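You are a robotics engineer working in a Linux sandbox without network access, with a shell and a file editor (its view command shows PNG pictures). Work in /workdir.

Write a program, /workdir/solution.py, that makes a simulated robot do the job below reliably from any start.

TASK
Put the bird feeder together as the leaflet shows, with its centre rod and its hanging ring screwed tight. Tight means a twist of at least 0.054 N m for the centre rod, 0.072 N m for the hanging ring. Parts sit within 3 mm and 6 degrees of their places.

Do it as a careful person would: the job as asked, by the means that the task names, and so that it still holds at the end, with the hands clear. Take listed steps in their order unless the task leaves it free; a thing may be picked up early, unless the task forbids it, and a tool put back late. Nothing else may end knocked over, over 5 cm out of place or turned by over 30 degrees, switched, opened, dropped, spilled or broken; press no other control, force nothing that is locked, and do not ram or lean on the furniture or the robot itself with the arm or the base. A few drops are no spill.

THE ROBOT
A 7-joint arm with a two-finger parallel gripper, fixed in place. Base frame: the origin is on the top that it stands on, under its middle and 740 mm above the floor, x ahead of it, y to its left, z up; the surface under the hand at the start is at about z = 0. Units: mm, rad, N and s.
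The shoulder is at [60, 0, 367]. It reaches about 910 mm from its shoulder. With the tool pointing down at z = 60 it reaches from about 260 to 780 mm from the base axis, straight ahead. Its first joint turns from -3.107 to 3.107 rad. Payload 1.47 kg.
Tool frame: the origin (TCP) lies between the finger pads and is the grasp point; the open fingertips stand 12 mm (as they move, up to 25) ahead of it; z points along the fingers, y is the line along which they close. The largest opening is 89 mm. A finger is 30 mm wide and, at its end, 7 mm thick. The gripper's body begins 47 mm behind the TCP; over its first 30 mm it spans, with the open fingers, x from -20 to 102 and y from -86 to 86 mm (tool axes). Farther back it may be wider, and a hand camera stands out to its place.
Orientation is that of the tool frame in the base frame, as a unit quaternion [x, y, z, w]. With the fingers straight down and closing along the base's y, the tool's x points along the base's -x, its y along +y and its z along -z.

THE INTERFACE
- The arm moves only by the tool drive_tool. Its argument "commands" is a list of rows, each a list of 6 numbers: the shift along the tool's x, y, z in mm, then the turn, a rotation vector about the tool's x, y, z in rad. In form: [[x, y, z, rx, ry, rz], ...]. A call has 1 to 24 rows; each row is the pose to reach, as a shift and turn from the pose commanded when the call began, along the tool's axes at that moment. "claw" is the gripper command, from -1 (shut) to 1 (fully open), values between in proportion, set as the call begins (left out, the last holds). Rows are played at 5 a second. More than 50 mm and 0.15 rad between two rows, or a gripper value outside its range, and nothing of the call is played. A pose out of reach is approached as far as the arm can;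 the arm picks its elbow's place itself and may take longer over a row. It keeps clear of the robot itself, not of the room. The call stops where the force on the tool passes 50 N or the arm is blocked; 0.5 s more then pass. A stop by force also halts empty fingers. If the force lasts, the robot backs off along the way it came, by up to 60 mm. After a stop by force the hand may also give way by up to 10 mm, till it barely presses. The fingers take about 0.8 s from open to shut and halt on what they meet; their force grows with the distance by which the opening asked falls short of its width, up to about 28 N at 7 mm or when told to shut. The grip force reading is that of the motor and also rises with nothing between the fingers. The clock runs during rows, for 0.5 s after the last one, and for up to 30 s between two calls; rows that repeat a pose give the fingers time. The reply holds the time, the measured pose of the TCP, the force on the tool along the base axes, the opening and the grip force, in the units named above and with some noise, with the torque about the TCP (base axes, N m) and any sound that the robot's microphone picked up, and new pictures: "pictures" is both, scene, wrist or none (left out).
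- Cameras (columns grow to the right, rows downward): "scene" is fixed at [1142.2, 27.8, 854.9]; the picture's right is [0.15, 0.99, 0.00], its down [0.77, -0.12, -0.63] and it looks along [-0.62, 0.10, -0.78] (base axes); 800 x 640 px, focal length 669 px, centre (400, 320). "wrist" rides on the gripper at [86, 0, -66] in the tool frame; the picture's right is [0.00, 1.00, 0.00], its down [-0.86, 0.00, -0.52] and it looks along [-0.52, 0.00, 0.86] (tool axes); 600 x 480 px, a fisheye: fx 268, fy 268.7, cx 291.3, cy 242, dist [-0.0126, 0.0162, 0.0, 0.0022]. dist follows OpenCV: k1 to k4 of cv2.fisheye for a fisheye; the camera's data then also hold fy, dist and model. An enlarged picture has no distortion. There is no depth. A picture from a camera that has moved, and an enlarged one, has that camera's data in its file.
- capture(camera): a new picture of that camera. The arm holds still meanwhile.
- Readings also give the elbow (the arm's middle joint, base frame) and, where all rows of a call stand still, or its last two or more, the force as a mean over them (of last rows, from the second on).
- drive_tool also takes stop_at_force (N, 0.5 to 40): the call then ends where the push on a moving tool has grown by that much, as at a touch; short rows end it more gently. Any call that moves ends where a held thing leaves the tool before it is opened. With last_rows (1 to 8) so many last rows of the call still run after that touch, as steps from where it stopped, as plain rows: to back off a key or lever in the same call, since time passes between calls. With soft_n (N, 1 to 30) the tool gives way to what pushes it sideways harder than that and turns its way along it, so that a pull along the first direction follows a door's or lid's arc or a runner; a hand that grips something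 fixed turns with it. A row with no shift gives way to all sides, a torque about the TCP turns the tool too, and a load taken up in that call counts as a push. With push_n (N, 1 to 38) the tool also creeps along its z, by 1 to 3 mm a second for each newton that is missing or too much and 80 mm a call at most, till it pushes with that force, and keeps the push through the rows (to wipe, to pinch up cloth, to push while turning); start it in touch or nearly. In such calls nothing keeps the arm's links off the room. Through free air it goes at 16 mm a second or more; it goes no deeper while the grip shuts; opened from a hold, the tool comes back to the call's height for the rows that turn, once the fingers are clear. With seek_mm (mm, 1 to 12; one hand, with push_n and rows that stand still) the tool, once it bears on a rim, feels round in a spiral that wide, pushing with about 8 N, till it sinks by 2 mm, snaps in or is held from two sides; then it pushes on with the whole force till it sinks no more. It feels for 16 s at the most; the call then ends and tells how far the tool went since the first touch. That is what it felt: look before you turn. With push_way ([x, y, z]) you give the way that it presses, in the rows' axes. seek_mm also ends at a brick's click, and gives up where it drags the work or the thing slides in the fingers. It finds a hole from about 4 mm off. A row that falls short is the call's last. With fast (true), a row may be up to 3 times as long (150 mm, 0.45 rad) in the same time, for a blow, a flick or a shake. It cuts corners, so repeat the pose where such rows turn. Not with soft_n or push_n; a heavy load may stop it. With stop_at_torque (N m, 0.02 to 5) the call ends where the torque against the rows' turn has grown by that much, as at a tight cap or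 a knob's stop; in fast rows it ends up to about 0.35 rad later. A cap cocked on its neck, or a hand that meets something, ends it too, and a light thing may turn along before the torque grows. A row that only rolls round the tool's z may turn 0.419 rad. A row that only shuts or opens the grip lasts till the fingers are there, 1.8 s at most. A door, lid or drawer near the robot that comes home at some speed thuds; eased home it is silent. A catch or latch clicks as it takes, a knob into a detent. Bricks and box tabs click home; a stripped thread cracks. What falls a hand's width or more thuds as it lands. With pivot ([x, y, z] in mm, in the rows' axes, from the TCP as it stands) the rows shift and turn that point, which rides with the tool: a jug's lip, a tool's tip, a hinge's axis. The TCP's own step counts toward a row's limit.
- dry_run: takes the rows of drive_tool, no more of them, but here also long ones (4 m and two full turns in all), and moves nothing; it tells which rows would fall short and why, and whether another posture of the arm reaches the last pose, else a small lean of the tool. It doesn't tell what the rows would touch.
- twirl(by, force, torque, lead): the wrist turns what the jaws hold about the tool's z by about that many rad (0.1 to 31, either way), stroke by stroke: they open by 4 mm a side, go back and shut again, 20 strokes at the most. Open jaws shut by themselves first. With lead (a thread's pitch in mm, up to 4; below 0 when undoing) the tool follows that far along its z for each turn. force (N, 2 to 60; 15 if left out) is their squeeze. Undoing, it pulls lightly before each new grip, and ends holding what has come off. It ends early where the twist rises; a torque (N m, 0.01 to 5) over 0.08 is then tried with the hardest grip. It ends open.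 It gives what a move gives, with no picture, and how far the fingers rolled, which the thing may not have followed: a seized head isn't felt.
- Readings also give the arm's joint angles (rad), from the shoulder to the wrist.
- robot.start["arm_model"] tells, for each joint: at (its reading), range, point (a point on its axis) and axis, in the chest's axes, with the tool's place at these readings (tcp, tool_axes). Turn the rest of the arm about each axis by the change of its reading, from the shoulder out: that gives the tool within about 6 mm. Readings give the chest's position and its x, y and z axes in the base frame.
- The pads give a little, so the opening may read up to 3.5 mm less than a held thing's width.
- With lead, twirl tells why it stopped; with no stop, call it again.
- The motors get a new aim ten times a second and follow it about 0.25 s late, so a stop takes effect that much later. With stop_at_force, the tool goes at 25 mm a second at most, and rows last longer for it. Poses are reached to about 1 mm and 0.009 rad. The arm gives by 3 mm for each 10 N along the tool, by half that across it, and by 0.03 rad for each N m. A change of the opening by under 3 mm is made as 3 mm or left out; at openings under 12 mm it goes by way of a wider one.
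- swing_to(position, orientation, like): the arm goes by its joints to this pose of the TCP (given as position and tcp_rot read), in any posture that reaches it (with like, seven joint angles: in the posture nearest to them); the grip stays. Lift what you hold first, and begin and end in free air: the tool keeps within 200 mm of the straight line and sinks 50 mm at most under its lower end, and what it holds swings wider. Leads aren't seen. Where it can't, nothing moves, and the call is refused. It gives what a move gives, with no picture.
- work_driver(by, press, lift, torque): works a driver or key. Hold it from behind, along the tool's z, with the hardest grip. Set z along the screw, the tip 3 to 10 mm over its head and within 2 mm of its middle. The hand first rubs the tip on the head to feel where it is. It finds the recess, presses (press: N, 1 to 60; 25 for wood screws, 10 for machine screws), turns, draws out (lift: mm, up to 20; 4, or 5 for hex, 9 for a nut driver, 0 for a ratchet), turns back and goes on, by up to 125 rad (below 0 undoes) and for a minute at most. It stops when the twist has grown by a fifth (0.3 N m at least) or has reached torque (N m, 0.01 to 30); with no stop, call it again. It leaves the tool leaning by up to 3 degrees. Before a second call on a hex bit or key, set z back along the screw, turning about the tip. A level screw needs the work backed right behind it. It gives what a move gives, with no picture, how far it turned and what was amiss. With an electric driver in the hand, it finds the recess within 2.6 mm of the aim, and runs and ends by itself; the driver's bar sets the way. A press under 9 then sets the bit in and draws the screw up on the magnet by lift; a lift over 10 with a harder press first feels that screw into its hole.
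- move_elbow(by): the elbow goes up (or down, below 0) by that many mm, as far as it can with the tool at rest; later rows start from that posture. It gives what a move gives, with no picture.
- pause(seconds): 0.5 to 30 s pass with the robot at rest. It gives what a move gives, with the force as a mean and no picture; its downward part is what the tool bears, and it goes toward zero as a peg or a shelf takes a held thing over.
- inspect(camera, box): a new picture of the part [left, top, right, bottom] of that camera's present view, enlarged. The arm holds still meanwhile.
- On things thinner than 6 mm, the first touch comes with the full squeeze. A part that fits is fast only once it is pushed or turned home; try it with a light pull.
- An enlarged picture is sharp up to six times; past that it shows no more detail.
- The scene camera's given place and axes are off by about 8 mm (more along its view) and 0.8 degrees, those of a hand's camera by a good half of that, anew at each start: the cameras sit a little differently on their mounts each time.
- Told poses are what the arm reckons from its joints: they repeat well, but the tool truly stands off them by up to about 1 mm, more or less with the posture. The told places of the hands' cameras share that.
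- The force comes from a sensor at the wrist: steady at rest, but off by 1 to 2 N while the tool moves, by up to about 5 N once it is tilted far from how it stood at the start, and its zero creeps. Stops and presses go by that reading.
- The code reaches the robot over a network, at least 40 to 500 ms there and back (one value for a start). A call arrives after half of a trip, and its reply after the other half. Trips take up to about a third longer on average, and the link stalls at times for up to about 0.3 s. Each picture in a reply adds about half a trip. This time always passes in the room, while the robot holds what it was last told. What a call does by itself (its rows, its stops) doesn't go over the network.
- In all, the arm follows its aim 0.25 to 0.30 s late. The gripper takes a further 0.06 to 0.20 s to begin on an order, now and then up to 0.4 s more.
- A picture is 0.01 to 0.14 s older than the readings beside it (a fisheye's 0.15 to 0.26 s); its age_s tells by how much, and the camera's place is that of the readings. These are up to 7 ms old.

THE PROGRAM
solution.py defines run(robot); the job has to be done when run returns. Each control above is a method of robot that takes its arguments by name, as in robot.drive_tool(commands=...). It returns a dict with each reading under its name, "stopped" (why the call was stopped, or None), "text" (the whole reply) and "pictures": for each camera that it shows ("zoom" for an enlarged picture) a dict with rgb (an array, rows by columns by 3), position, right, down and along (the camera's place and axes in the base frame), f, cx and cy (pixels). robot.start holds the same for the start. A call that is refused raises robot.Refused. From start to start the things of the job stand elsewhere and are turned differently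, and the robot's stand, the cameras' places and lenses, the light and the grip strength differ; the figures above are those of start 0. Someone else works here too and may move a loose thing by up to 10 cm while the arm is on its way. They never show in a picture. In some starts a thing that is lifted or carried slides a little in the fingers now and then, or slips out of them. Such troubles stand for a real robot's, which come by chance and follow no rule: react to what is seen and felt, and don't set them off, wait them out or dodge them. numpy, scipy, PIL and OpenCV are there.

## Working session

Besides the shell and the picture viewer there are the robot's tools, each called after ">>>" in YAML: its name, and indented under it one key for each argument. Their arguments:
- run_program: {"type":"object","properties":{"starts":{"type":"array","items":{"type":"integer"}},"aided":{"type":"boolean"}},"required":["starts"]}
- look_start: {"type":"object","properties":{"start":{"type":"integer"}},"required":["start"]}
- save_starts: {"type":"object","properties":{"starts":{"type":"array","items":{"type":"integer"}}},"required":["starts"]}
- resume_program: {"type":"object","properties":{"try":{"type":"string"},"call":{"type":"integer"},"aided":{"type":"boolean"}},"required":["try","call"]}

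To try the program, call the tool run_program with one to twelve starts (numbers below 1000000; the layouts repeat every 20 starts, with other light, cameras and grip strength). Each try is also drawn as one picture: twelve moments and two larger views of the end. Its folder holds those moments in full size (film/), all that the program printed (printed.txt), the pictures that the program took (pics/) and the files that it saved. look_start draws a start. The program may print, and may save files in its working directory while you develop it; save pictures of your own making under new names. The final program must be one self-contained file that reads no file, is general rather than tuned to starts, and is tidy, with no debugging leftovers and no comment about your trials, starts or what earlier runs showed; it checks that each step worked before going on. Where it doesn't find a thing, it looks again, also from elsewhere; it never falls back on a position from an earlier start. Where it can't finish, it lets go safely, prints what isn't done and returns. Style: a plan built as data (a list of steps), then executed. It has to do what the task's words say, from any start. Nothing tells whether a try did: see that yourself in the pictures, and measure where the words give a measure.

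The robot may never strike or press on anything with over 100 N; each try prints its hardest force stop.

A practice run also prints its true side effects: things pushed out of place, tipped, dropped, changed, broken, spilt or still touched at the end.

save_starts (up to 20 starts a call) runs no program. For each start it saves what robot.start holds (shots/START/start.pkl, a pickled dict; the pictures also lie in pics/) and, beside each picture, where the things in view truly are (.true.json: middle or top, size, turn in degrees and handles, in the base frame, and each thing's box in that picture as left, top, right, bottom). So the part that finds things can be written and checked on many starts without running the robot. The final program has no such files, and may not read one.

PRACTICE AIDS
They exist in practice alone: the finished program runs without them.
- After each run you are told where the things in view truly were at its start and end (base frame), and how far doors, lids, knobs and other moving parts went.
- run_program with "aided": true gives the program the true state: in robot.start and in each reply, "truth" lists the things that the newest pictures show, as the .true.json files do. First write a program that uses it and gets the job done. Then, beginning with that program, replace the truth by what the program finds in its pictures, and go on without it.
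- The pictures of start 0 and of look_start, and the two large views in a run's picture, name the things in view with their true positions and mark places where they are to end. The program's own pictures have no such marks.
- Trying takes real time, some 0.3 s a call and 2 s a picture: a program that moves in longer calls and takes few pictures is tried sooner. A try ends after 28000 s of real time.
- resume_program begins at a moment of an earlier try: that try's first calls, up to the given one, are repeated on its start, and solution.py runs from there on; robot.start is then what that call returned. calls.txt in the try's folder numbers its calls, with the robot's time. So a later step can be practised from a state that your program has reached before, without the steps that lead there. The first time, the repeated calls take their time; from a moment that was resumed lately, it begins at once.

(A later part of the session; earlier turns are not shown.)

```bash
cd /workdir; cat src/f_planner.py src/g_job.py src/z_run.py
```

```text
# ---------------------------------------------------------------- choosing grips and places

HOVER = 62.0
WRIST_LIMIT = 2.6


@dataclass(eq=False)
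class Place:
    """Where a part is let go: a pose in the frame of its guide, if any, entered from a height above it.

    drop tells how far the part then still slides down by itself.
    """
    guide: str
    seat: np.ndarray
    entry: float
    final: bool = False
    drop: float = 0.0

    def short(self, drop):
        return Place(self.guide, raised(self.seat, drop), max(self.entry - drop, 0), drop=drop)


@dataclass
class Move:
    """A way to move a part: its grip, its pose at the start, and its pose at the place in the guide's frame."""
    grip: Grip
    start: np.ndarray
    place: Place
    seat: np.ndarray


class Planner:
    """Chooses grips that are in reach and clear of everything, both where a part is and where it goes."""

    def __init__(self, space):
        self.space, self.joints, self.things = space, space.joints, space.things
        self.failed = []

    def frame(self, place):
        return self.things[place.guide].pose if place.guide else np.eye(4)

    def effort(self, name, part, grip, lift):
        """The cost of having the hand on a part at a pose, of shifting it by lift, and of leaving it."""
        tool, wide = part @ grip.tool, grip.opening
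        if tool[2, 2] > -0.45 or abs(self.joints.wrist_turn(tool)) > WRIST_LIMIT:
            return np.inf
        checks = [(tool, wide, 0.7), (shifted(tool, lift), grip.width, 3), (backed(tool, HOVER), wide, 5), (tool, grip.width, 0.7)]
        checks += [(shifted(tool, length * unit(lift)), grip.width, 2) for length in np.arange(12, norm(lift), 20)]
        checks += [(backed(tool, d), wide, 2) for d in (15, 35)]
        if not all(self.space.clear(Body(hand_shape(round(opening)), at), margin, [name]) for at, opening, margin in checks):
            return np.inf
        postures = [self.joints.solve(at) for at, _, _ in checks[:3]]
        if any(angles is None or not self.space.links_clear(angles, 5) for angles in postures) or np.ptp(postures, axis=0).max() > 0.9:
            return np.inf
        hand = Body(hand_shape(round(wide)), tool)
        room = min(gap_between(hand, other, 6) for other in self.space.others(name, *GUIDES))
        distrust = sum(distance(tool, other) < 20 for other in self.failed)
        return 3 * max(map(self.joints.strain, postures)) + 0.15 * (6 - room) + 2 * distrust

    def cheapest(self, name, part, grip, lift):
        """The best of the turns that leave the part the same: its cost, and the part's pose so turned."""
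        options = [part @ symmetry for symmetry in KINDS[kind_of(name)].symmetries]
        costs = [0.1 * self.joints.wrist_turn(option @ grip.tool) ** 2 for option in options]
        best = np.inf, part
        for k in np.argsort(costs):
            if costs[k] < best[0] - 0.05:
                best = min(best, (costs[k] + self.effort(name, options[k], grip, lift), options[k]), key=score)
        return best

    def lift(self, name):
        """The shift that frees a part from what it stands in: upward, or outward from under the robot's stand."""
        body, way = self.things[name], UP
        if gap_between(Body(body.shape, raised(body.pose, 50)), self.things["stand"], 8) < 8:
            way = unit(body.centre * (1, 1, 0)) + 0.3 * UP
        lifts = [length * way for length in range(15, 190, 10)]
        return next((lift for lift in lifts if self.space.clear(Body(body.shape, shifted(body.pose, lift)), 7, [name])), lifts[1])

    def spots(self, name, tilt, yaws):
        """Free places where a part can rest at a tilt, the easiest to reach first.

        The table is taken to end with the trays, the leaflet and the robot.
        """
        corners = np.vstack([(0, 0, 0), *(self.things[guide].vertices for guide in ("rack", "tray", "leaflet"))])
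        sides = ConvexHull(corners[:, :2]).equations
        points = carry(self.things["base"].pose, plane_grid((450, 450), 18).reshape(-1, 3))
        points = points[(points[:, :2] @ sides[:, :2].T + sides[:, 2]).max(1) < -30]
        for body in self.space.others(name, "rack", "tray"):
            points = points[body.distance(points + 7 * UP) > 25]
        spots = []
        for point in sorted(points, key=lambda point: abs(norm((point - self.joints.points[0])[:2]) - 450)):
            for yaw in yaws:
                body = resting(kind_of(name), tilt, yaw, point + self.space.floor_at(point) * UP)
                if (not any(other == yaw and apart(body.pose, spot.seat) < 60 for other, spot in spots)
                        and self.space.clear(Body(body.shape, raised(body.pose, 7)), 6.5, [name])
                        and self.space.clear(Body(body.shape, raised(body.pose, 11)), 14, [name, "rack", "tray"])):
                    spots.append((yaw, Place(None, body.pose, 2)))
        return [spot for _, spot in spots]

    def places(self, step, tier):
        """Where a part may go: first its seat, then places to stand it for a new grip, then places to lay it."""
        name, kind = step.name, kind_of(step.name)
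        entry, tilts = step.mouth - step.seat[2, 3], rad(KINDS[kind].tilts)
        if tier == 0:
            return [Place("base", raised(step.seat, step.thread), entry - step.thread, final=True)]
        if tier == 2:
            spots = [spot for tilt in tilts[1:] for spot in self.spots(name, tilt, np.arange(8) * np.pi / 4)]
            return spots + [spot.short(5) for spot in spots]
        if kind not in HOLDERS:
            return self.spots(name, 0, np.arange(0, KINDS[kind].turns[1], np.pi / 4))
        holders = [Place("rack", holder, HOLDER_DEPTH[kind]) for holder in HOLDERS[kind]]
        holders += [Place("base", later.seat, entry) for later in PLAN[PLAN.index(step) + 1:] if kind_of(later.name) == kind]
        holders = [place for place in holders if self.space.vacant(kind, self.frame(place) @ place.seat, name)]
        return [place.short(8) for place in self.places(step, 0) + holders] if kind == "perch" else holders

    def choose(self, step, in_hand=None, direct=True):
        """The first move of the shortest chain that takes a part to its seat, or None.

        in_hand is the grip if the part is held already. Unless direct, the seat is not the first stop.
        """
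        name, grips = step.name, sorted(KINDS[kind_of(step.name)].grips, key=lambda grip: grip.cost)
        places, lift = functools.cache(functools.partial(self.places, step)), None if in_hand else self.lift(name)

        @functools.cache
        def hold(place, grip, taking=True):
            if place:
                part = raised(self.frame(place) @ place.seat, -taking * place.drop)
                return self.cheapest(name, part, grip, (place.entry + taking * place.drop + 20) * UP)
            return (0, None) if in_hand else self.cheapest(name, self.things[name].pose, grip, lift)

        def link(origin, place, usable):
            best = np.inf, None
            for grip in usable:
                if grip.cost < best[0] and grip.cost + hold(origin, grip)[0] < best[0]:
                    (taking, start), (leaving, seat) = hold(origin, grip), hold(place, grip, False)
                    if grip.cost + taking + leaving < best[0]:
                        best = grip.cost + taking + leaving, Move(grip, start, place, inv(self.frame(place)) @ seat)
            return best[1]

        def onward(origin, tiers, usable):
            for tier in tiers:
                for place in places(tier):
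                    move = link(origin, place, usable)
                    if move and (tier == 0 or onward(place, range(tier), grips)):
                        return move
            return None

        return onward(None, range(0 if direct else 1, 3), [in_hand] if in_hand else grips)

# ---------------------------------------------------------------- the job

ATTEMPTS = 24
TOUCH = 8.0
PITCH = 1.0

# While screwing, the hand aims this much too low: its push keeps the base from turning along.
PRESS = 3.0

# Where a part that has landed on a rim is tried next.
POKES = [np.eye(4), spin(0.014), spin(-0.014),
         *(pose(way) for way in 0.9 * around(UP, 4)), *(pose(way) for way in 1.8 * around(UP, 8))]

# A thread is turned to an ample multiple of its least twist; if the fingers slip before, the lesser one will do.
AMPLE, ENOUGH = 1.75, 1.35


class Job:
    def __init__(self, robot):
        self.arm = Arm(robot)
        self.space = Space(self.arm)
        self.things = self.space.things
        self.sight = Sight(self.arm, self.space)
        self.planner = Planner(self.space)
        self.move, self.misses, self.tight = None, 0, set()

    @property
    def grip(self):
        """The grip as the part now sits in the fingers."""
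        return replace(self.move.grip, tool=inv(self.arm.held.pose))

    def withdraw(self):
        """Draws the hand, and what it holds, out from among the things."""
        arm = self.arm
        for _ in range(8):
            if self.space.hand_clear(arm.tool, arm.opening, 4):
                return
            arm.line(raised(arm.tool, 25) if arm.held else backed(arm.tool, 25), 5, stop_at_force=15)

    # Taking and letting go

    def hover(self, name, part, grip):
        """Goes to where the open fingers point at a part; part is its pose, turned to suit the grip."""
        self.things[name].pose = part
        if abs(self.arm.opening - grip.opening) > 3:
            self.arm.fingers(grip.opening)
        self.space.travel(backed(part @ grip.tool, HOVER))
        self.arm.rest()

    def reach(self, name, grip):
        arm, tool = self.arm, self.things[name].pose @ grip.tool
        arm.line(backed(tool, 40), rest=0)
        if not arm.line(tool, 4, stop_at_force=7) and apart(arm.tool, tool) > 2.5:
            self.back_off(grip, "the fingers met something on their way")

    def clamp(self, name, grip):
        self.arm.fingers(KINDS[kind_of(name)].shut)
        dbg("gap", self.arm.opening, self.arm.force)
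        if not -min(3.8, 0.6 * grip.width) < self.arm.opening - grip.width < 2.5:
            self.back_off(grip, "the fingers did not close on the part")

    def back_off(self, grip, complaint=None):
        """Opens the fingers and draws them back; with a complaint, that grip is trusted less from now on."""
        arm, tool = self.arm, self.arm.tool
        if arm.opening < grip.opening - 3:
            arm.fingers(grip.opening)
        arm.line(backed(tool, 25), 8, rest=0)
        arm.line(backed(tool, HOVER), rest=3)
        if complaint:
            self.planner.failed.append(tool)
            raise Trouble(complaint)

    def pick(self, step):
        """Takes the part, or else a spare one of its kind, and lifts it clear."""
        arm, name, things = self.arm, step.name, self.things
        if lean(things[name].pose) > 0.06:
            self.sight.study(name)
        self.move = move = self.planner.choose(step)
        if move is None:
            spares = [other for other in things if kind_of(other) == kind_of(name) and other not in self.sight.feeder]
            things.update(zip(spares, np.roll([things[other] for other in spares], 1)))
            raise Trouble("no grip is in reach")
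        dbg("plan", name, "final" if move.place.final else move.place.guide, "grip", KINDS[kind_of(name)].grips.index(move.grip), xyz(move.start @ move.grip.tool)[:4])
        self.hover(name, move.start, move.grip)
        self.sight.confirm(name)
        if apart(things[name].pose, move.start) > 5:
            return
        lift = self.planner.lift(name)
        self.reach(name, move.grip)
        self.clamp(name, move.grip)
        arm.held = Body(things[name].shape, inv(arm.tool) @ things.pop(name).pose)
        arm.held.pose[1, 3] = inv(move.grip.tool)[1, 3]
        if not arm.line(shifted(arm.tool, lift), 5, stop_at_force=14):
            raise Trouble("the part catches on something")

    # Putting

    def aim(self, step):
        """Brings the part over its place and measures both; returns the pose that it is to end in."""
        arm = self.arm
        for _ in range(4):
            place, seat = self.move.place, self.move.seat
            goal = self.planner.frame(place) @ seat
            tool = goal @ inv(arm.held.pose)
            self.space.travel(raised(tool, place.entry + 20))
            arm.rest()
            close = arm.look(np.r_[arm.load.vertices, raised(goal, place.entry)[:3, 3] + 30 * around(UP, 6)], 10)
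            frame = self.planner.frame(place)
            if place.guide:
                frame = self.sight.follow(place.guide, [close, arm.look(self.sight.whole(place.guide).vertices, 10)])
            if frame is None:
                self.sight.relocate(place.guide)
                self.replan(step)
                continue
            if not self.sight.measure_load([close, self.sight.side_view(place.guide, frame)], self.move.grip):
                arm.fingers(0)
                raise Trouble("the part does not show in the fingers")
            goal = frame @ seat
            if distance(goal @ inv(arm.held.pose), tool) < 8:
                return goal
            self.replan(step)
        raise Trouble("the part and its place do not keep still")

    def replan(self, step, direct=True):
        """Plans anew for the part as it now sits in the fingers."""
        move = self.planner.choose(step, self.grip, direct)
        dbg("replan", move and (move.place.final, move.place.guide))
        if move is None:
            raise Trouble("no place is in reach with this grip")
        self.move = move

    def lower(self, goal, place, depth):
        """Lowers the part into its place.

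        It feels for the seat by as much as depth. Where it lands on a rim, it is lifted off and tried a little aside.
        """
        arm, height, pokes = self.arm, place.entry + 3, list(POKES)
        while pokes:
            tried = goal @ pokes.pop(0)
            tool = tried @ inv(arm.held.pose)
            arm.line(raised(tool, height), 6)
            arm.line(raised(tool, -depth), 1.5, rest=0, stop_at_force=TOUCH)
            before, height = height, (arm.load.pose - goal)[2, 3]
            dbg("lower", (arm.load.pose - goal)[:3, 3], arm.force)
            if height < -5:
                raise Trouble("nothing bears the part in its place")
            if height < 2.3:
                return
            if height < before - 7 and len(pokes) < len(POKES) - 1:
                goal, pokes = tried, POKES[1:]
            height += 2.5
        raise Trouble("the part does not go in")

    def put(self, step):
        """Sets the part in its place, lets go and looks at it. After repeated misses it is set aside for a new grip."""
        arm, name = self.arm, step.name
        self.misses += 1
        if self.misses > 6:
            raise Trouble("the part was set down", self.set_down(name))
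        if self.misses == 4:
            self.replan(step, direct=False)
        goal = self.aim(step)
        place, seat = self.move.place, self.move.seat
        self.lower(goal, place, 0 if place.drop or KINDS[kind_of(name)].shut else 8)
        if place.final and step.thread:
            seat = seat @ spin(-self.start_thread(name))
        self.things[name], arm.held, self.misses = arm.load, None, 0
        self.back_off(self.move.grip)
        if place.guide:
            self.sight.check(name, place.guide, raised(seat, -place.drop), place.entry + place.drop + 4)
        else:
            self.sight.study(name)

    def set_down(self, name):
        """Lowers the part onto a free spot just as it is held, and lets go; returns where that was."""
        arm, bearing = self.arm, self.arm.joints.bearing
        for spot in (place.seat[:3, 3] for place in self.planner.spots(name, 0, [0])):
            tool = spin(bearing(spot) - bearing(arm.tool[:3, 3])) @ arm.tool
            load = Body(arm.held.shape, tool @ arm.held.pose)
            tool = shifted(tool, spot + 15 * UP - (*load.centre[:2], load.vertices[:, 2].min()))
            angles = arm.joints.solve(tool)
            if angles is not None and self.space.free(tool, angles, self.move.grip.opening, 3):
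                self.space.travel(raised(tool, 40))
                arm.line(raised(tool, -45), 2, stop_at_force=TOUCH)
                arm.held, self.misses = None, 0
                self.back_off(self.move.grip)
                return spot
        raise Trouble("there is no room to set the part down")

    # Screwing

    def start_thread(self, name):
        """Gives a part on its thread a first turn, as far as its grip allows; returns the angle."""
        arm, grip = self.arm, self.grip
        start = arm.aim @ arm.held.pose
        poses = [raised(start @ spin(-angle), -0.5 - PITCH * angle / (2 * np.pi)) for angle in np.arange(0, 1.5, 0.1)]
        poses = poses[:1] + list(itertools.takewhile(lambda part: self.planner.effort(name, part, grip, UP) < 4, poses[1:]))
        arm.path([part @ grip.tool for part in poses], stop_at_force=12)
        dbg("start thread", len(poses), arm.force, arm.moment, arm.stopped)
        return heading(inv(arm.load.pose) @ start)

    def stroke(self, step, position, zero):
        """Turns to the end of the wrist's way, and on by small steps if the part resists; tells whether it is tight."""
        arm, twists = self.arm, []
        arm.roll(max(np.pi / 2 - arm.joints.wrist_turn(arm.aim), 0), position, 0.3, stop_at_torque=0.08)
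        dbg("stroke", arm.tool[:3, 3] - position, arm.force, round(arm.moment[2] - zero, 3), "STOP" if arm.stopped else "")
        if not arm.stopped and arm.moment[2] - zero < 0.6 * step.twist:
            return False
        for _ in range(8):
            arm.roll(0.1, position, 0.3)
            twists.append(arm.moment[2] - zero)
            if sum(twist > AMPLE * step.twist for twist in twists) == 2:
                break
        dbg("twists", np.array(twists) * 1000)
        return np.mean(sorted(twists)[-3:]) > ENOUGH * step.twist

    def on_axis(self, name):
        """A part's pose in the base's frame, set upright on the centre line."""
        local = inv(self.things["base"].pose) @ self.things[name].pose
        return pose(local[2, 3] * UP, (0, 0, heading(local)))

    def screw(self, step):
        """Screws a part home that stands on its thread, half a turn to each grip."""
        arm, name, part, base = self.arm, step.name, self.things[step.name], self.things["base"]
        grip, wrist_turn = KINDS[kind_of(name)].grips[0], arm.joints.wrist_turn
        around_it = replace(grip, width=2 * norm(part.shape.vertices[:, :2], axis=1).max())
        self.hover(name, self.planner.cheapest(name, base.pose @ self.on_axis(name), grip, UP)[1], grip)
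        self.sight.check(name, "base", self.on_axis(name), 6)
        part = self.things[name]
        part.pose = base.pose @ self.on_axis(name)
        self.reach(name, grip)
        for _ in range(2 * step.thread + 10):
            zero, start, position = arm.moment[2], wrist_turn(arm.aim), (part.pose @ grip.tool)[:3, 3]
            self.clamp(name, grip)
            tight = self.stroke(step, position - PRESS * UP, zero)
            angle = wrist_turn(arm.aim) - start
            sunk = min(PITCH * angle / (2 * np.pi), (part.pose - step.seat)[2, 3])
            part.pose = raised(part.pose @ spin(-angle), -sunk)
            if tight:
                dbg("tight with", (part.pose - step.seat)[2, 3].round(2), "mm left")
                self.back_off(around_it)
                self.sight.check(name, "base", level(self.on_axis(name), step.seat[2, 3]), step.thread + 2)
                if (self.things[name].pose - step.seat)[2, 3] > 2.6:
                    raise Trouble("the part is tight but not down")
                return self.tight.add(name)
            arm.fingers(around_it.opening)
            arm.roll(-np.pi * (wrist_turn(arm.aim) > 0.9), position - sunk * UP, 0.39)
        self.back_off(around_it, "the part does not get tight")

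    # The steps

    def is_home(self, step):
        """Whether the part stands in its seat, or on its thread."""
        miss = inv(self.things["base"].pose @ step.seat) @ self.things[step.name].pose
        if step.thread:
            return norm(miss[:2, 3]) < 6 and lean(miss) < 0.2 and miss[2, 3] < step.thread + 3
        return norm(miss[:3, 3]) < 2.6 and lean(miss) < 0.07

    def survey(self):
        for _ in range(3):
            try:
                return self.sight.survey()
            except Trouble as trouble:
                print(f"looking round: {trouble}")
        raise Trouble("the things of the job were not found")

    def fit(self, step):
        """Does whatever the part needs next, until it is in its place."""
        name = step.name
        clue = self.things["rack" if kind_of(name) in HOLDERS else "tray"].centre
        for _ in range(ATTEMPTS):
            try:
                self.withdraw()
                if self.arm.held:
                    self.put(step)
                elif name not in self.things:
                    self.sight.find(step, clue)
                elif not self.is_home(step):
                    self.pick(step)
                elif step.thread and name not in self.tight:
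                    self.screw(step)
                else:
                    seat = level(self.on_axis(name), step.seat[2, 3]) if step.thread else step.seat
                    self.things[name].pose = self.things["base"].pose @ seat
                    return self.sight.feeder.append(name)
            except Trouble as trouble:
                print(f"{name}: {trouble}")
                clue = clue if trouble.place is None else trouble.place
        raise Trouble(f"the {name} could not be fitted")

    def leave(self, name):
        """Sets down what is still in the fingers and lifts the hand clear."""
        arm = self.arm
        try:
            self.withdraw()
            if arm.held:
                self.set_down(name)
        except Trouble as trouble:
            print(f"leaving: {trouble}")
        arm.line(raised(arm.tool, max(300 - arm.tool[2, 3], 0)), 5, stop_at_force=15)


def run(robot):
    job = Job(robot)
    undone = [step.name for step in PLAN]
    try:
        job.survey()
        for step in PLAN:
            job.fit(step)
            undone.remove(step.name)
        undone = job.sight.review()
    except (Trouble, robot.Refused) as trouble:
        print(f"stopped: {trouble}")
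        job.leave(undone[0] if undone else None)
    print(f"not done: {', '.join(undone)}" if undone else "the feeder is complete")
```

```bash
cd /workdir; ls runs | tail -20; cat dev/s1.py; cat dev/hook.py; cat dev/x1.py; cat dev/ed.py
```

```text
016_start0
017_start0
017_start1
017_start4
017_start5
018_start1
018_start2
018_start3
018_start5
018_start6
018_start8
018_start9
019_start3
019_start9
020_start2
020_start3
020_start5
020_start6
020_start8
020_start9
import re,sys
# compact per-insertion summary: s1.py RUN kinds
run=sys.argv[1]; kinds=sys.argv[2].split(','); on=False; low=[]
def flush():
    global low
    if low: print('     lower z:',' '.join(low)); low=[]
for l in open(f'/workdir/runs/{run}/dbg.log'):
    l=re.sub(r' +',' ',l.strip()).replace('[ ','[').replace("'",'')
    m=re.search(r'plan (\w+) ?\d? (\w+) grip',l)
    if m: on=m[1] in kinds
    if not on: continue
    m=re.search(r'lower \[(.*?)\] \[(.*?)\]',l)
    if m: v=[float(x) for x in m[1].split()]; low.append('%.0f'%v[2]); continue
    if re.search(r'plan|load|!! [^=]|merits' if len(sys.argv)<4 else sys.argv[3],l): flush(); print(l[:150])
flush()


# ======== development hooks (not part of the final program)
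import pickle as _pk, time as _time, traceback as _tb, sys as _sys
np.set_printoptions(precision=2, suppress=True, linewidth=220)
_LOG = []; _CALLS = [0]; _STATE = {}
def xyz(T): return np.r_[T[:3, 3], np.degrees(heading(T)), np.degrees(lean(T))].round(2)
class _Robot:
    def __init__(s, r): s.r = r; s.start = r.start; s.Refused = r.Refused; s.f = open('calls.log', 'w')
    def __getattr__(s, name):
        def call(**k):
            t = _time.time(); a = getattr(s.r, name)(**k); _CALLS[0] += 1
            if a.get('truth'): _STATE['truth'] = a['truth']
            kk = {x: y for x, y in k.items() if x not in ('commands', 'like', 'orientation')}
            extra = [l for l in a['text'].split('\n') if l.split(':')[0] not in ('time', 'position', 'tcp_rot', 'ft_force', 'moment', 'finger_gap', 'grasp_force', 'joint angles', 'elbow', 'chest position', 'chest axes', "joints allow a turn about the tool's z of")] if name not in ('inspect', 'capture') else ''
            if name in ('inspect', 'capture'): print(_CALLS[0], name, kk, 'pic', len(_LOG), file=s.f, flush=True)
            else: print(_CALLS[0], name, kk, len(k.get('commands', ())), np.array(k['commands'][-1]) if 'commands' in k else '', '->', a.get('time'), a.get('position'), 'f', a.get('ft_force'), 'm', a.get('moment'), 'gap', a.get('finger_gap'), 'q', np.array(a.get('joint angles', [])), extra, '%.1fs' % (_time.time() - t), file=s.f, flush=True)
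            return a
        return call
_view_init = View.__init__
def _init(self, picture, tool=None, mount=None, *a, **k):
    _view_init(self, picture, tool, mount, *a, **k)
    arm = _STATE.get('arm'); space = _STATE.get('space')
    self.index = len(_LOG)
    _LOG.append(dict(pic=picture, tint=self.tint, tool=tool, mount=mount, call=_CALLS[0], opening=arm and arm.opening, truth=_STATE.get('truth'),
                     held=arm and arm.held and (_kind(arm.held), arm.held.pose.copy()),
                     things=space and {n: b.pose.copy() for n, b in space.things.items()}, at=arm and arm.tool, scene=arm and arm.scene and arm.scene.pose))
View.__init__ = _init
def _kind(body): return [k for k, v in SHAPES.items() if v is body.shape][0]
_space_init = Space.__init__
def _sinit(self, arm): _space_init(self, arm); _STATE.update(arm=arm, space=self)
Space.__init__ = _sinit
_DBG = open('dbg.log', 'w')
def dbg(*a): _print('#%d' % (_CALLS[0] + _STATE.get('call0', 0)), 'p%d' % (len(_LOG) - 1), *a, file=_DBG, flush=True)
_print = print
def print(*a, **k):
    _print(*a, **k)
    if not k: dbg('!!', *a)
_run = run
def run(robot):
    t = _time.time()
    try:
        (dev_main if 'dev_main' in globals() else _run)(_Robot(robot))
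    except Exception:
        _tb.print_exc(file=_sys.stdout); _tb.print_exc(file=_DBG); _DBG.flush()
    finally:
        sp = _STATE.get('space')
        _pk.dump(dict(views=_LOG, things=sp and {n: b.pose for n, b in sp.things.items()}, mount=sp and sp.arm.mount), open('log.pkl', 'wb'))
        print('calls', _CALLS[0], 'pictures', len(_LOG), 'real %.0f s' % (_time.time() - t), 'cpu %.0f s' % _time.process_time())

def _save(job, tag):
    _pk.dump(dict(things={n: b.pose for n, b in job.things.items()}, mount=job.arm.mount, tint=job.arm.tint, feeder=job.sight.feeder, call=_CALLS[0] + _STATE.get('call0', 0),
                  wrist={k: v for k, v in _LOG[0]['pic'].items()}, scene=job.arm.scene.pose, scene_pic=_STATE['scene_pic']), open('state_%s.pkl' % tag.replace(' ', ''), 'wb'))
    print('==', tag, 'call', _CALLS[0] + _STATE.get('call0', 0), 'real %.0f' % (_time.time() - _T0))
_T0 = _time.time()
def dev_main(robot):
    if RESUME:
        st = _pk.load(open(RESUME, 'rb')); robot.start.setdefault('pictures', {})['wrist'] = st['wrist']; _STATE['call0'] = st['call']
    job = Job(robot)
    if RESUME:
        job.things.update({n: Body(SHAPES[kind_of(n)], p) for n, p in st['things'].items()}); job.arm.mount = st['mount']; job.arm.tint = st['tint']; job.sight.feeder[:] = st['feeder']; _STATE['scene_pic'] = st['scene_pic']; job.arm.scene = View(st['scene_pic']); job.arm.scene.pose = st['scene']
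    else:
        job.survey(); _STATE['scene_pic'] = _LOG[job.arm.scene.index]['pic']; _save(job, 'survey')
    for step in PLAN:
        if LAST == 'survey': return
        if step.name not in job.sight.feeder:
            job.fit(step); _save(job, step.name)
            if step.name == LAST: return
    print('review', job.sight.review())
def edit(p,*pairs):
    p='/workdir/src/'+p; s=open(p).read()
    for a,b in pairs:
        assert a in s,(p,a)
        s=s.replace(a,b)
    open(p,'w').write(s)
def cut(p,a,b,new):
    p='/workdir/src/'+p; s=open(p).read(); i=s.index(a); j=s.index(b,i) if b else len(s)
    open(p,'w').write(s[:i]+new+s[j:])
```

```bash
cd /workdir; for s in 2 3 5 6 8 9; do echo "== $s"; cat runs/020_start$s/printed.txt | head -30; done
```

```text
== 2
== survey call 26 real 125
== rod 1 call 98 real 356
== cone call 123 real 451
== post 1 call 143 real 510
== post 2 call 163 real 569
== post 3 call 183 real 633
== post 4 call 203 real 706
== pane 1 call 231 real 820
== pane 2 call 255 real 928
== pane 3 call 292 real 1076
== pane 4 call 329 real 1251
== perch 1 call 351 real 1323
== perch 2 call 371 real 1398
== perch 3 call 391 real 1475
== perch 4 call 411 real 1542
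== frame call 435 real 1620
== roof call 458 real 1708
== washer call 488 real 1803
== ring call 571 real 2471
review []
calls 580 pictures 135 real 2496 s cpu 280 s
== 3
== survey call 26 real 198
== rod 1 call 104 real 413
== cone call 130 real 501
== post 1 call 149 real 553
== post 2 call 169 real 610
== post 3 call 191 real 673
== post 4 call 211 real 736
== pane 1 call 235 real 822
== pane 2 call 263 real 931
pane 3: the part does not go in
== pane 3 call 326 real 1225
pane 4: the part does not go in
pane 4: the part does not go in
pane 4: the part does not go in
== pane 4 call 497 real 2041
perch 1: the part does not go in
== perch 1 call 560 real 2252
== perch 2 call 581 real 2327
== perch 3 call 605 real 2410
== perch 4 call 628 real 2488
== frame call 652 real 2585
== roof call 676 real 2670
== washer call 696 real 2738
== ring call 784 real 3348
review []
calls 793 pictures 158 real 3374 s cpu 359 s
== 5
== survey call 26 real 159
== rod 1 call 100 real 395
cone: the fingers did not close on the part
cone: the part is not where it was seen
== cone call 143 real 523
== post 1 call 163 real 580
== post 2 call 182 real 644
== post 3 call 202 real 718
== post 4 call 223 real 787
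== pane 1 call 271 real 990
== pane 2 call 292 real 1083
pane 3: the part slipped out of the fingers
pane 3: the part is not where it was seen
pane 3: the part does not go in
pane 3: the part does not go in
pane 3: the part does not go in
== pane 3 call 487 real 2347
== pane 4 call 509 real 2473
== perch 1 call 535 real 2572
== perch 2 call 561 real 2674
== perch 3 call 586 real 2777
== perch 4 call 699 real 3135
== frame call 723 real 3235
== roof call 746 real 3348
== washer call 768 real 3434
== ring call 860 real 4136
review []
calls 869 pictures 195 real 4163 s cpu 526 s
== 6
== survey call 26 real 198
== rod 1 call 98 real 421
== cone call 125 real 517
== post 1 call 147 real 573
== post 2 call 167 real 636
== post 3 call 188 real 703
== post 4 call 208 real 766
== pane 1 call 231 real 859
== pane 2 call 254 real 949
== pane 3 call 283 real 1067
== pane 4 call 315 real 1270
== perch 1 call 343 real 1357
== perch 2 call 364 real 1433
== perch 3 call 386 real 1508
== perch 4 call 407 real 1573
== frame call 430 real 1656
== roof call 459 real 1769
== washer call 479 real 1843
== ring call 566 real 2479
review []
calls 575 pictures 134 real 2507 s cpu 347 s
== 8
== survey call 26 real 152
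== rod 1 call 103 real 359
== cone call 132 real 464
== post 1 call 152 real 517
== post 2 call 172 real 572
== post 3 call 194 real 630
== post 4 call 214 real 691
== pane 1 call 238 real 777
== pane 2 call 261 real 858
== pane 3 call 284 real 947
== pane 4 call 308 real 1036
== perch 1 call 330 real 1092
perch 2: no grip is in reach
== perch 2 call 402 real 1291
== perch 3 call 489 real 1532
== perch 4 call 517 real 1606
frame: the fingers met something on their way
== frame call 548 real 1707
== roof call 571 real 1793
== washer call 591 real 1862
== ring call 681 real 2515
review []
calls 690 pictures 163 real 2542 s cpu 347 s
== 9
== survey call 26 real 103
== rod 1 call 103 real 321
== cone call 128 real 407
== post 1 call 148 real 460
== post 2 call 167 real 514
== post 3 call 187 real 571
== post 4 call 208 real 637
== pane 1 call 254 real 815
== pane 2 call 275 real 895
== pane 3 call 297 real 990
== pane 4 call 332 real 1133
== perch 1 call 353 real 1198
== perch 2 call 374 real 1264
== perch 3 call 396 real 1339
== perch 4 call 417 real 1413
== frame call 442 real 1500
== roof call 465 real 1588
== washer call 495 real 1667
== ring call 586 real 2334
review []
calls 595 pictures 138 real 2361 s cpu 281 s
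```

```bash
cd /workdir; for s in 2 3 5 6 9; do echo "== $s"; python3 dev/s1.py 020_start$s pane 'plan|load|above|!! [^=]' | cut -c1-140; done
```

```text
== 2
#203 p49 plan pane 1 final grip 6 [729.96 -311.6 94.8 -0.51]
#217 p53 load 0.83 [-1.66 6.39 -0.1 ] [-0.26 0.57 1.82] [0.88/177, 0.76/131]
#217 p53 replan (True, base)
#222 p56 load 0.82 [-0.03 0.03 0.01] [-0.09 0.03 -0.03] [0.90/186, 0.71/134]
     lower z: -0
#231 p58 above pane 1 1.00 [0.4 -0.08 -0.19] 0.98 3.6
#231 p58 plan pane 2 final grip 6 [730.38 -264.6 94.8 -0.51]
#244 p62 load 0.85 [0.42 0.11 -0.33] [0.09 0.8 0.1 ] [0.79/143, 0.92/123]
     lower z: 3 2
#255 p64 above pane 2 0.98 [-0.42 -0.26 -0.16] 0.98 2.4
#255 p64 plan pane 3 final grip 6 [730.8 -217.6 94.8 -0.51]
#269 p68 load 0.80 [0.28 -0.25 -0.01] [-0.1 0.68 -0.17] [0.83/140, 0.76/115]
     lower z: 5 4 4 4 4 5 4 1
#292 p70 above pane 3 1.00 [-0.45 0.1 0.17] 1.00 1.6
#292 p70 plan pane 4 final grip 6 [731.22 -170.61 94.8 -0.51]
#306 p74 load 0.81 [-0.18 -0.3 0.25] [-0.32 0.44 -0.14] [0.82/148, 0.79/121]
     lower z: 4 2 3 3 3 4 4 0
#329 p76 above pane 4 1.00 [-0.45 -0.36 0.03] 1.00 1.8
== 3
#211 p51 plan pane 1 final grip 3 [325.74 396.5 91.97 135.07]
#226 p55 load 0.71 [0.72 -0.74 0.13] [-0.02 -0.05 0.39] [0.98/125, 0.31/87]
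     lower z: 1
#235 p57 above pane 1 1.00 [0.66 -0.14 -0.11] 0.95 2.1
#235 p57 plan pane 2 final grip 9 [288.37 367.38 94.47 135.07]
#249 p61 load 0.96 [0.31 5.24 0.19] [0.22 0.26 -3.09] [0.97/148, 0.95/104]
#249 p61 replan (True, base)
#254 p64 load 0.88 [-0.14 -0.73 0.04] [0.07 0.06 -0.05] [0.93/149, 0.81/98]
     lower z: 2
#263 p66 above pane 2 1.00 [1.12 -0.83 -0.08] 0.92 2.4
#263 p66 plan pane 3 final grip 3 [259.36 329.94 91.97 135.07]
#277 p70 load 0.87 [-0.36 0.69 -0.25] [-0.84 -0.72 -1.74] [0.97/161, 0.69/97]
     lower z: 10 11 11 11 12 11 12 12 11 12 12 12 13 12 13
#309 p70 !! pane 3: the part does not go in
#317 p73 load 0.97 [1.13 -1.88 0.1 ] [0.14 0.17 1.29] [0.98/161, 0.95/98]
     lower z: 1
#326 p75 above pane 3 1.00 [-0.57 -0.88 -0.33] 0.93 2.1
#326 p75 plan pane 4 final grip 3 [226.17 296.67 91.97 135.07]
#342 p79 load 0.91 [1.47 -1.77 0.16] [-0.21 -0.15 0.85] [0.91/129, 0.90/98]
     lower z: 5 5 4 4 4 4 4 4 4 4 4 4 4 4 4
#374 p79 !! pane 4: the part does not go in
#383 p82 load 0.94 [2.33 3.01 -0.04] [-0.04 -0.04 -0.2 ] [0.95/129, 0.93/101]
     lower z: 7 7 7 6 6 7 6 6 6 6 6 6 6 6 6
#415 p82 !! pane 4: the part does not go in
#424 p85 load 0.89 [1.79 1.05 0.07] [0.03 0.07 0.11] [0.92/132, 0.85/100]
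     lower z: 4 4 3 4 4 4 3 3 4 4 4 4 4 3 3
#456 p85 !! pane 4: the part does not go in
#460 p85 replan (False, rack)
#467 p88 load 0.89 [2.49 1.69 -0.12] [0.09 -0.26 0.09] [0.88/134, 0.90/138]
     lower z: 0
#474 p90 above pane 4 0.93 [-0.54 -0.13 -0.42] 0.88 5.7
#474 p90 plan pane 4 final grip 3 [324.45 397.56 91.57 135.33]
#488 p94 load 0.92 [-0.06 -0.86 0.32] [-0.6 -0.23 -0.16] [0.97/129, 0.87/99]
     lower z: 1
#497 p96 above pane 4 1.00 [1.14 0.56 -0.24] 0.96 2.0
== 5
#223 p53 plan pane 1 base grip 6 [736.11 297.48 94.8 44.87]
#236 p57 load 0.89 [-0.11 1.09 -0.28] [0.02 0.3 0.06] [0.84/147, 0.96/109]
     lower z: 2 2
#247 p59 above pane 1 1.00 [0.77 0.23 -0.23] 0.99 2.0
#247 p59 plan pane 1 final grip 3 [457.18 37.54 113.71 37.93]
#262 p63 load 0.95 [0.1 0.06 0.05] [0.29 0.48 0.47] [0.96/123, 0.91/41]
     lower z: 0
#271 p65 above pane 1 1.00 [0.71 -0.67 -0.27] 0.98 1.7
#271 p65 plan pane 2 final grip 6 [702.95 330.79 94.8 44.87]
#283 p69 load 0.87 [0.02 1.05 -0.36] [0.16 0.09 0.07] [0.80/145, 0.96/112]
     lower z: -2
#292 p71 above pane 2 1.00 [1.01 -1.11 -0.43] 1.00 2.2
#292 p71 plan pane 3 final grip 6 [669.79 364.09 94.8 44.87]
#299 p72 !! pane 3: the part slipped out of the fingers
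#305 p74 above pane 3 0.00 [0. 0. 0.] 0.00 2.0
#314 p77 !! pane 3: the part is not where it was seen
#320 p79 above pane 3 0.00 [0. 0. 0.] 0.00 2.0
#320 p79 plan pane 3 final grip 6 [664.7 368.16 94.8 45.19]
#334 p83 load 0.88 [-0.22 1.19 -0.05] [0.97 -0.04 -0.25] [0.96/166, 0.76/109]
     lower z: 8 9 9 8 9 9 9 8 8 9 9 8 8 8 8
#366 p83 !! pane 3: the part does not go in
#375 p86 load 0.90 [-0.05 -0.01 -0. ] [0.03 0.08 -0.24] [0.95/169, 0.82/113]
     lower z: 9 9 9 9 9 10 9 9 9 9 9 8 9 9 9
#407 p86 !! pane 3: the part does not go in
#416 p89 load 0.92 [-0.01 0.05 -0.03] [-0.1 -0.03 -0.3 ] [0.95/170, 0.87/113]
     lower z: 8 8 9 9 9 9 9 9 9 9 9 8 8 9 9
#448 p89 !! pane 3: the part does not go in
#452 p89 replan (False, rack)
#458 p92 load 0.70 [-0.24 0. -0.01] [-0.97 -0.37 0.21] [0.77/102, 0.64/101]
     lower z: -2
#465 p94 above pane 3 0.89 [-0.58 -0.08 -0.02] 0.87 4.0
#465 p94 plan pane 3 final grip 6 [731.62 300.58 94.72 45.12]
#478 p98 load 0.95 [1.92 2.13 -0.43] [0.26 0.15 0.08] [1.00/110, 0.90/105]
     lower z: -2
#487 p100 above pane 3 1.00 [0.7 0.49 -0.23] 0.99 2.1
#487 p100 plan pane 4 final grip 6 [632.48 400.45 94.8 45.15]
#500 p104 load 0.84 [-0.15 0.61 -0.18] [0.03 -0. 0.14] [0.74/146, 0.96/133]
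     lower z: -0
#509 p106 above pane 4 1.00 [0.92 1.04 -0.22] 0.98 4.3
== 6
#208 p49 plan pane 1 final grip 3 [317.68 330.26 91.97 130.32]
#222 p53 load 0.83 [0.5 -1.25 -0.19] [0.48 0.5 -0.75] [0.95/131, 0.67/101]
     lower z: 1
#231 p55 above pane 1 1.00 [0.28 0.09 -0.2 ] 0.97 1.9
#231 p55 plan pane 2 final grip 1 [283.15 298.31 92.84 130.32]
#245 p59 load 0.81 [0.72 -0.76 -0.42] [0.31 0.13 -0.23] [0.99/145, 0.58/117]
     lower z: 1
#254 p61 above pane 2 1.00 [-0.02 0.65 -0.43] 0.98 1.9
#254 p61 plan pane 3 final grip 3 [246.01 269.43 91.97 130.32]
#268 p65 load 0.85 [0.18 0.15 -0.14] [0.23 0.44 0.21] [0.95/129, 0.65/63]
     lower z: 82 82 82 0
#283 p67 above pane 3 1.00 [0.79 0.38 -0.42] 0.95 1.8
#290 p69 above pane 4 0.00 [0. 0. 0.] 0.00 2.0
#290 p69 plan pane 4 final grip 3 [209.69 238.58 92.02 130.37]
#304 p73 load 0.86 [-0.46 0.38 -1.15] [-0.45 -0.56 -0.89] [0.99/162, 0.43/53]
     lower z: 82 1
#315 p75 above pane 4 1.00 [0.5 0.09 -0.42] 0.95 2.0
== 9
#208 p49 plan pane 1 base grip 8 [735.15 294.66 94.47 45.11]
#221 p53 load 0.81 [-0.11 1.1 -0.16] [0.25 -0.05 0.32] [0.77/134, 0.87/90]
     lower z: -1
#230 p55 above pane 1 1.00 [-0.16 0.47 -0.06] 1.00 2.2
#230 p55 plan pane 1 final grip 3 [453.15 40.2 113.9 42.71]
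#245 p59 load 0.96 [-0.4 0.06 -0.26] [-0.04 -0.43 0.16] [0.95/122, 0.98/111]
     lower z: 1
#254 p61 above pane 1 1.00 [-0.19 0.77 -0.01] 0.98 2.3
#254 p61 plan pane 2 final grip 6 [703.16 329.14 94.8 45.11]
#266 p65 load 0.83 [-0.03 0.89 0.14] [-0.11 0.03 0.28] [0.81/143, 0.86/95]
     lower z: 2
#275 p67 above pane 2 1.00 [0.06 -0.54 0.32] 1.00 2.3
#275 p67 plan pane 3 final grip 6 [669.86 362.31 94.8 45.11]
#288 p71 load 0.96 [-0.12 1.04 -0.09] [0.11 0.02 -0.05] [0.99/144, 0.94/123]
     lower z: 2
#297 p73 above pane 3 1.00 [-0.43 -0.03 -0.09] 0.99 3.2
#297 p73 plan pane 4 final grip 6 [636.56 395.48 94.8 45.11]
#311 p77 load 0.87 [0.19 0.59 0.02] [0.01 0.09 0.19] [0.99/144, 0.73/128]
     lower z: 4 4 4 4 4 4 2
#332 p79 above pane 4 1.00 [0.82 -0.03 0.2 ] 0.99 3.7
```

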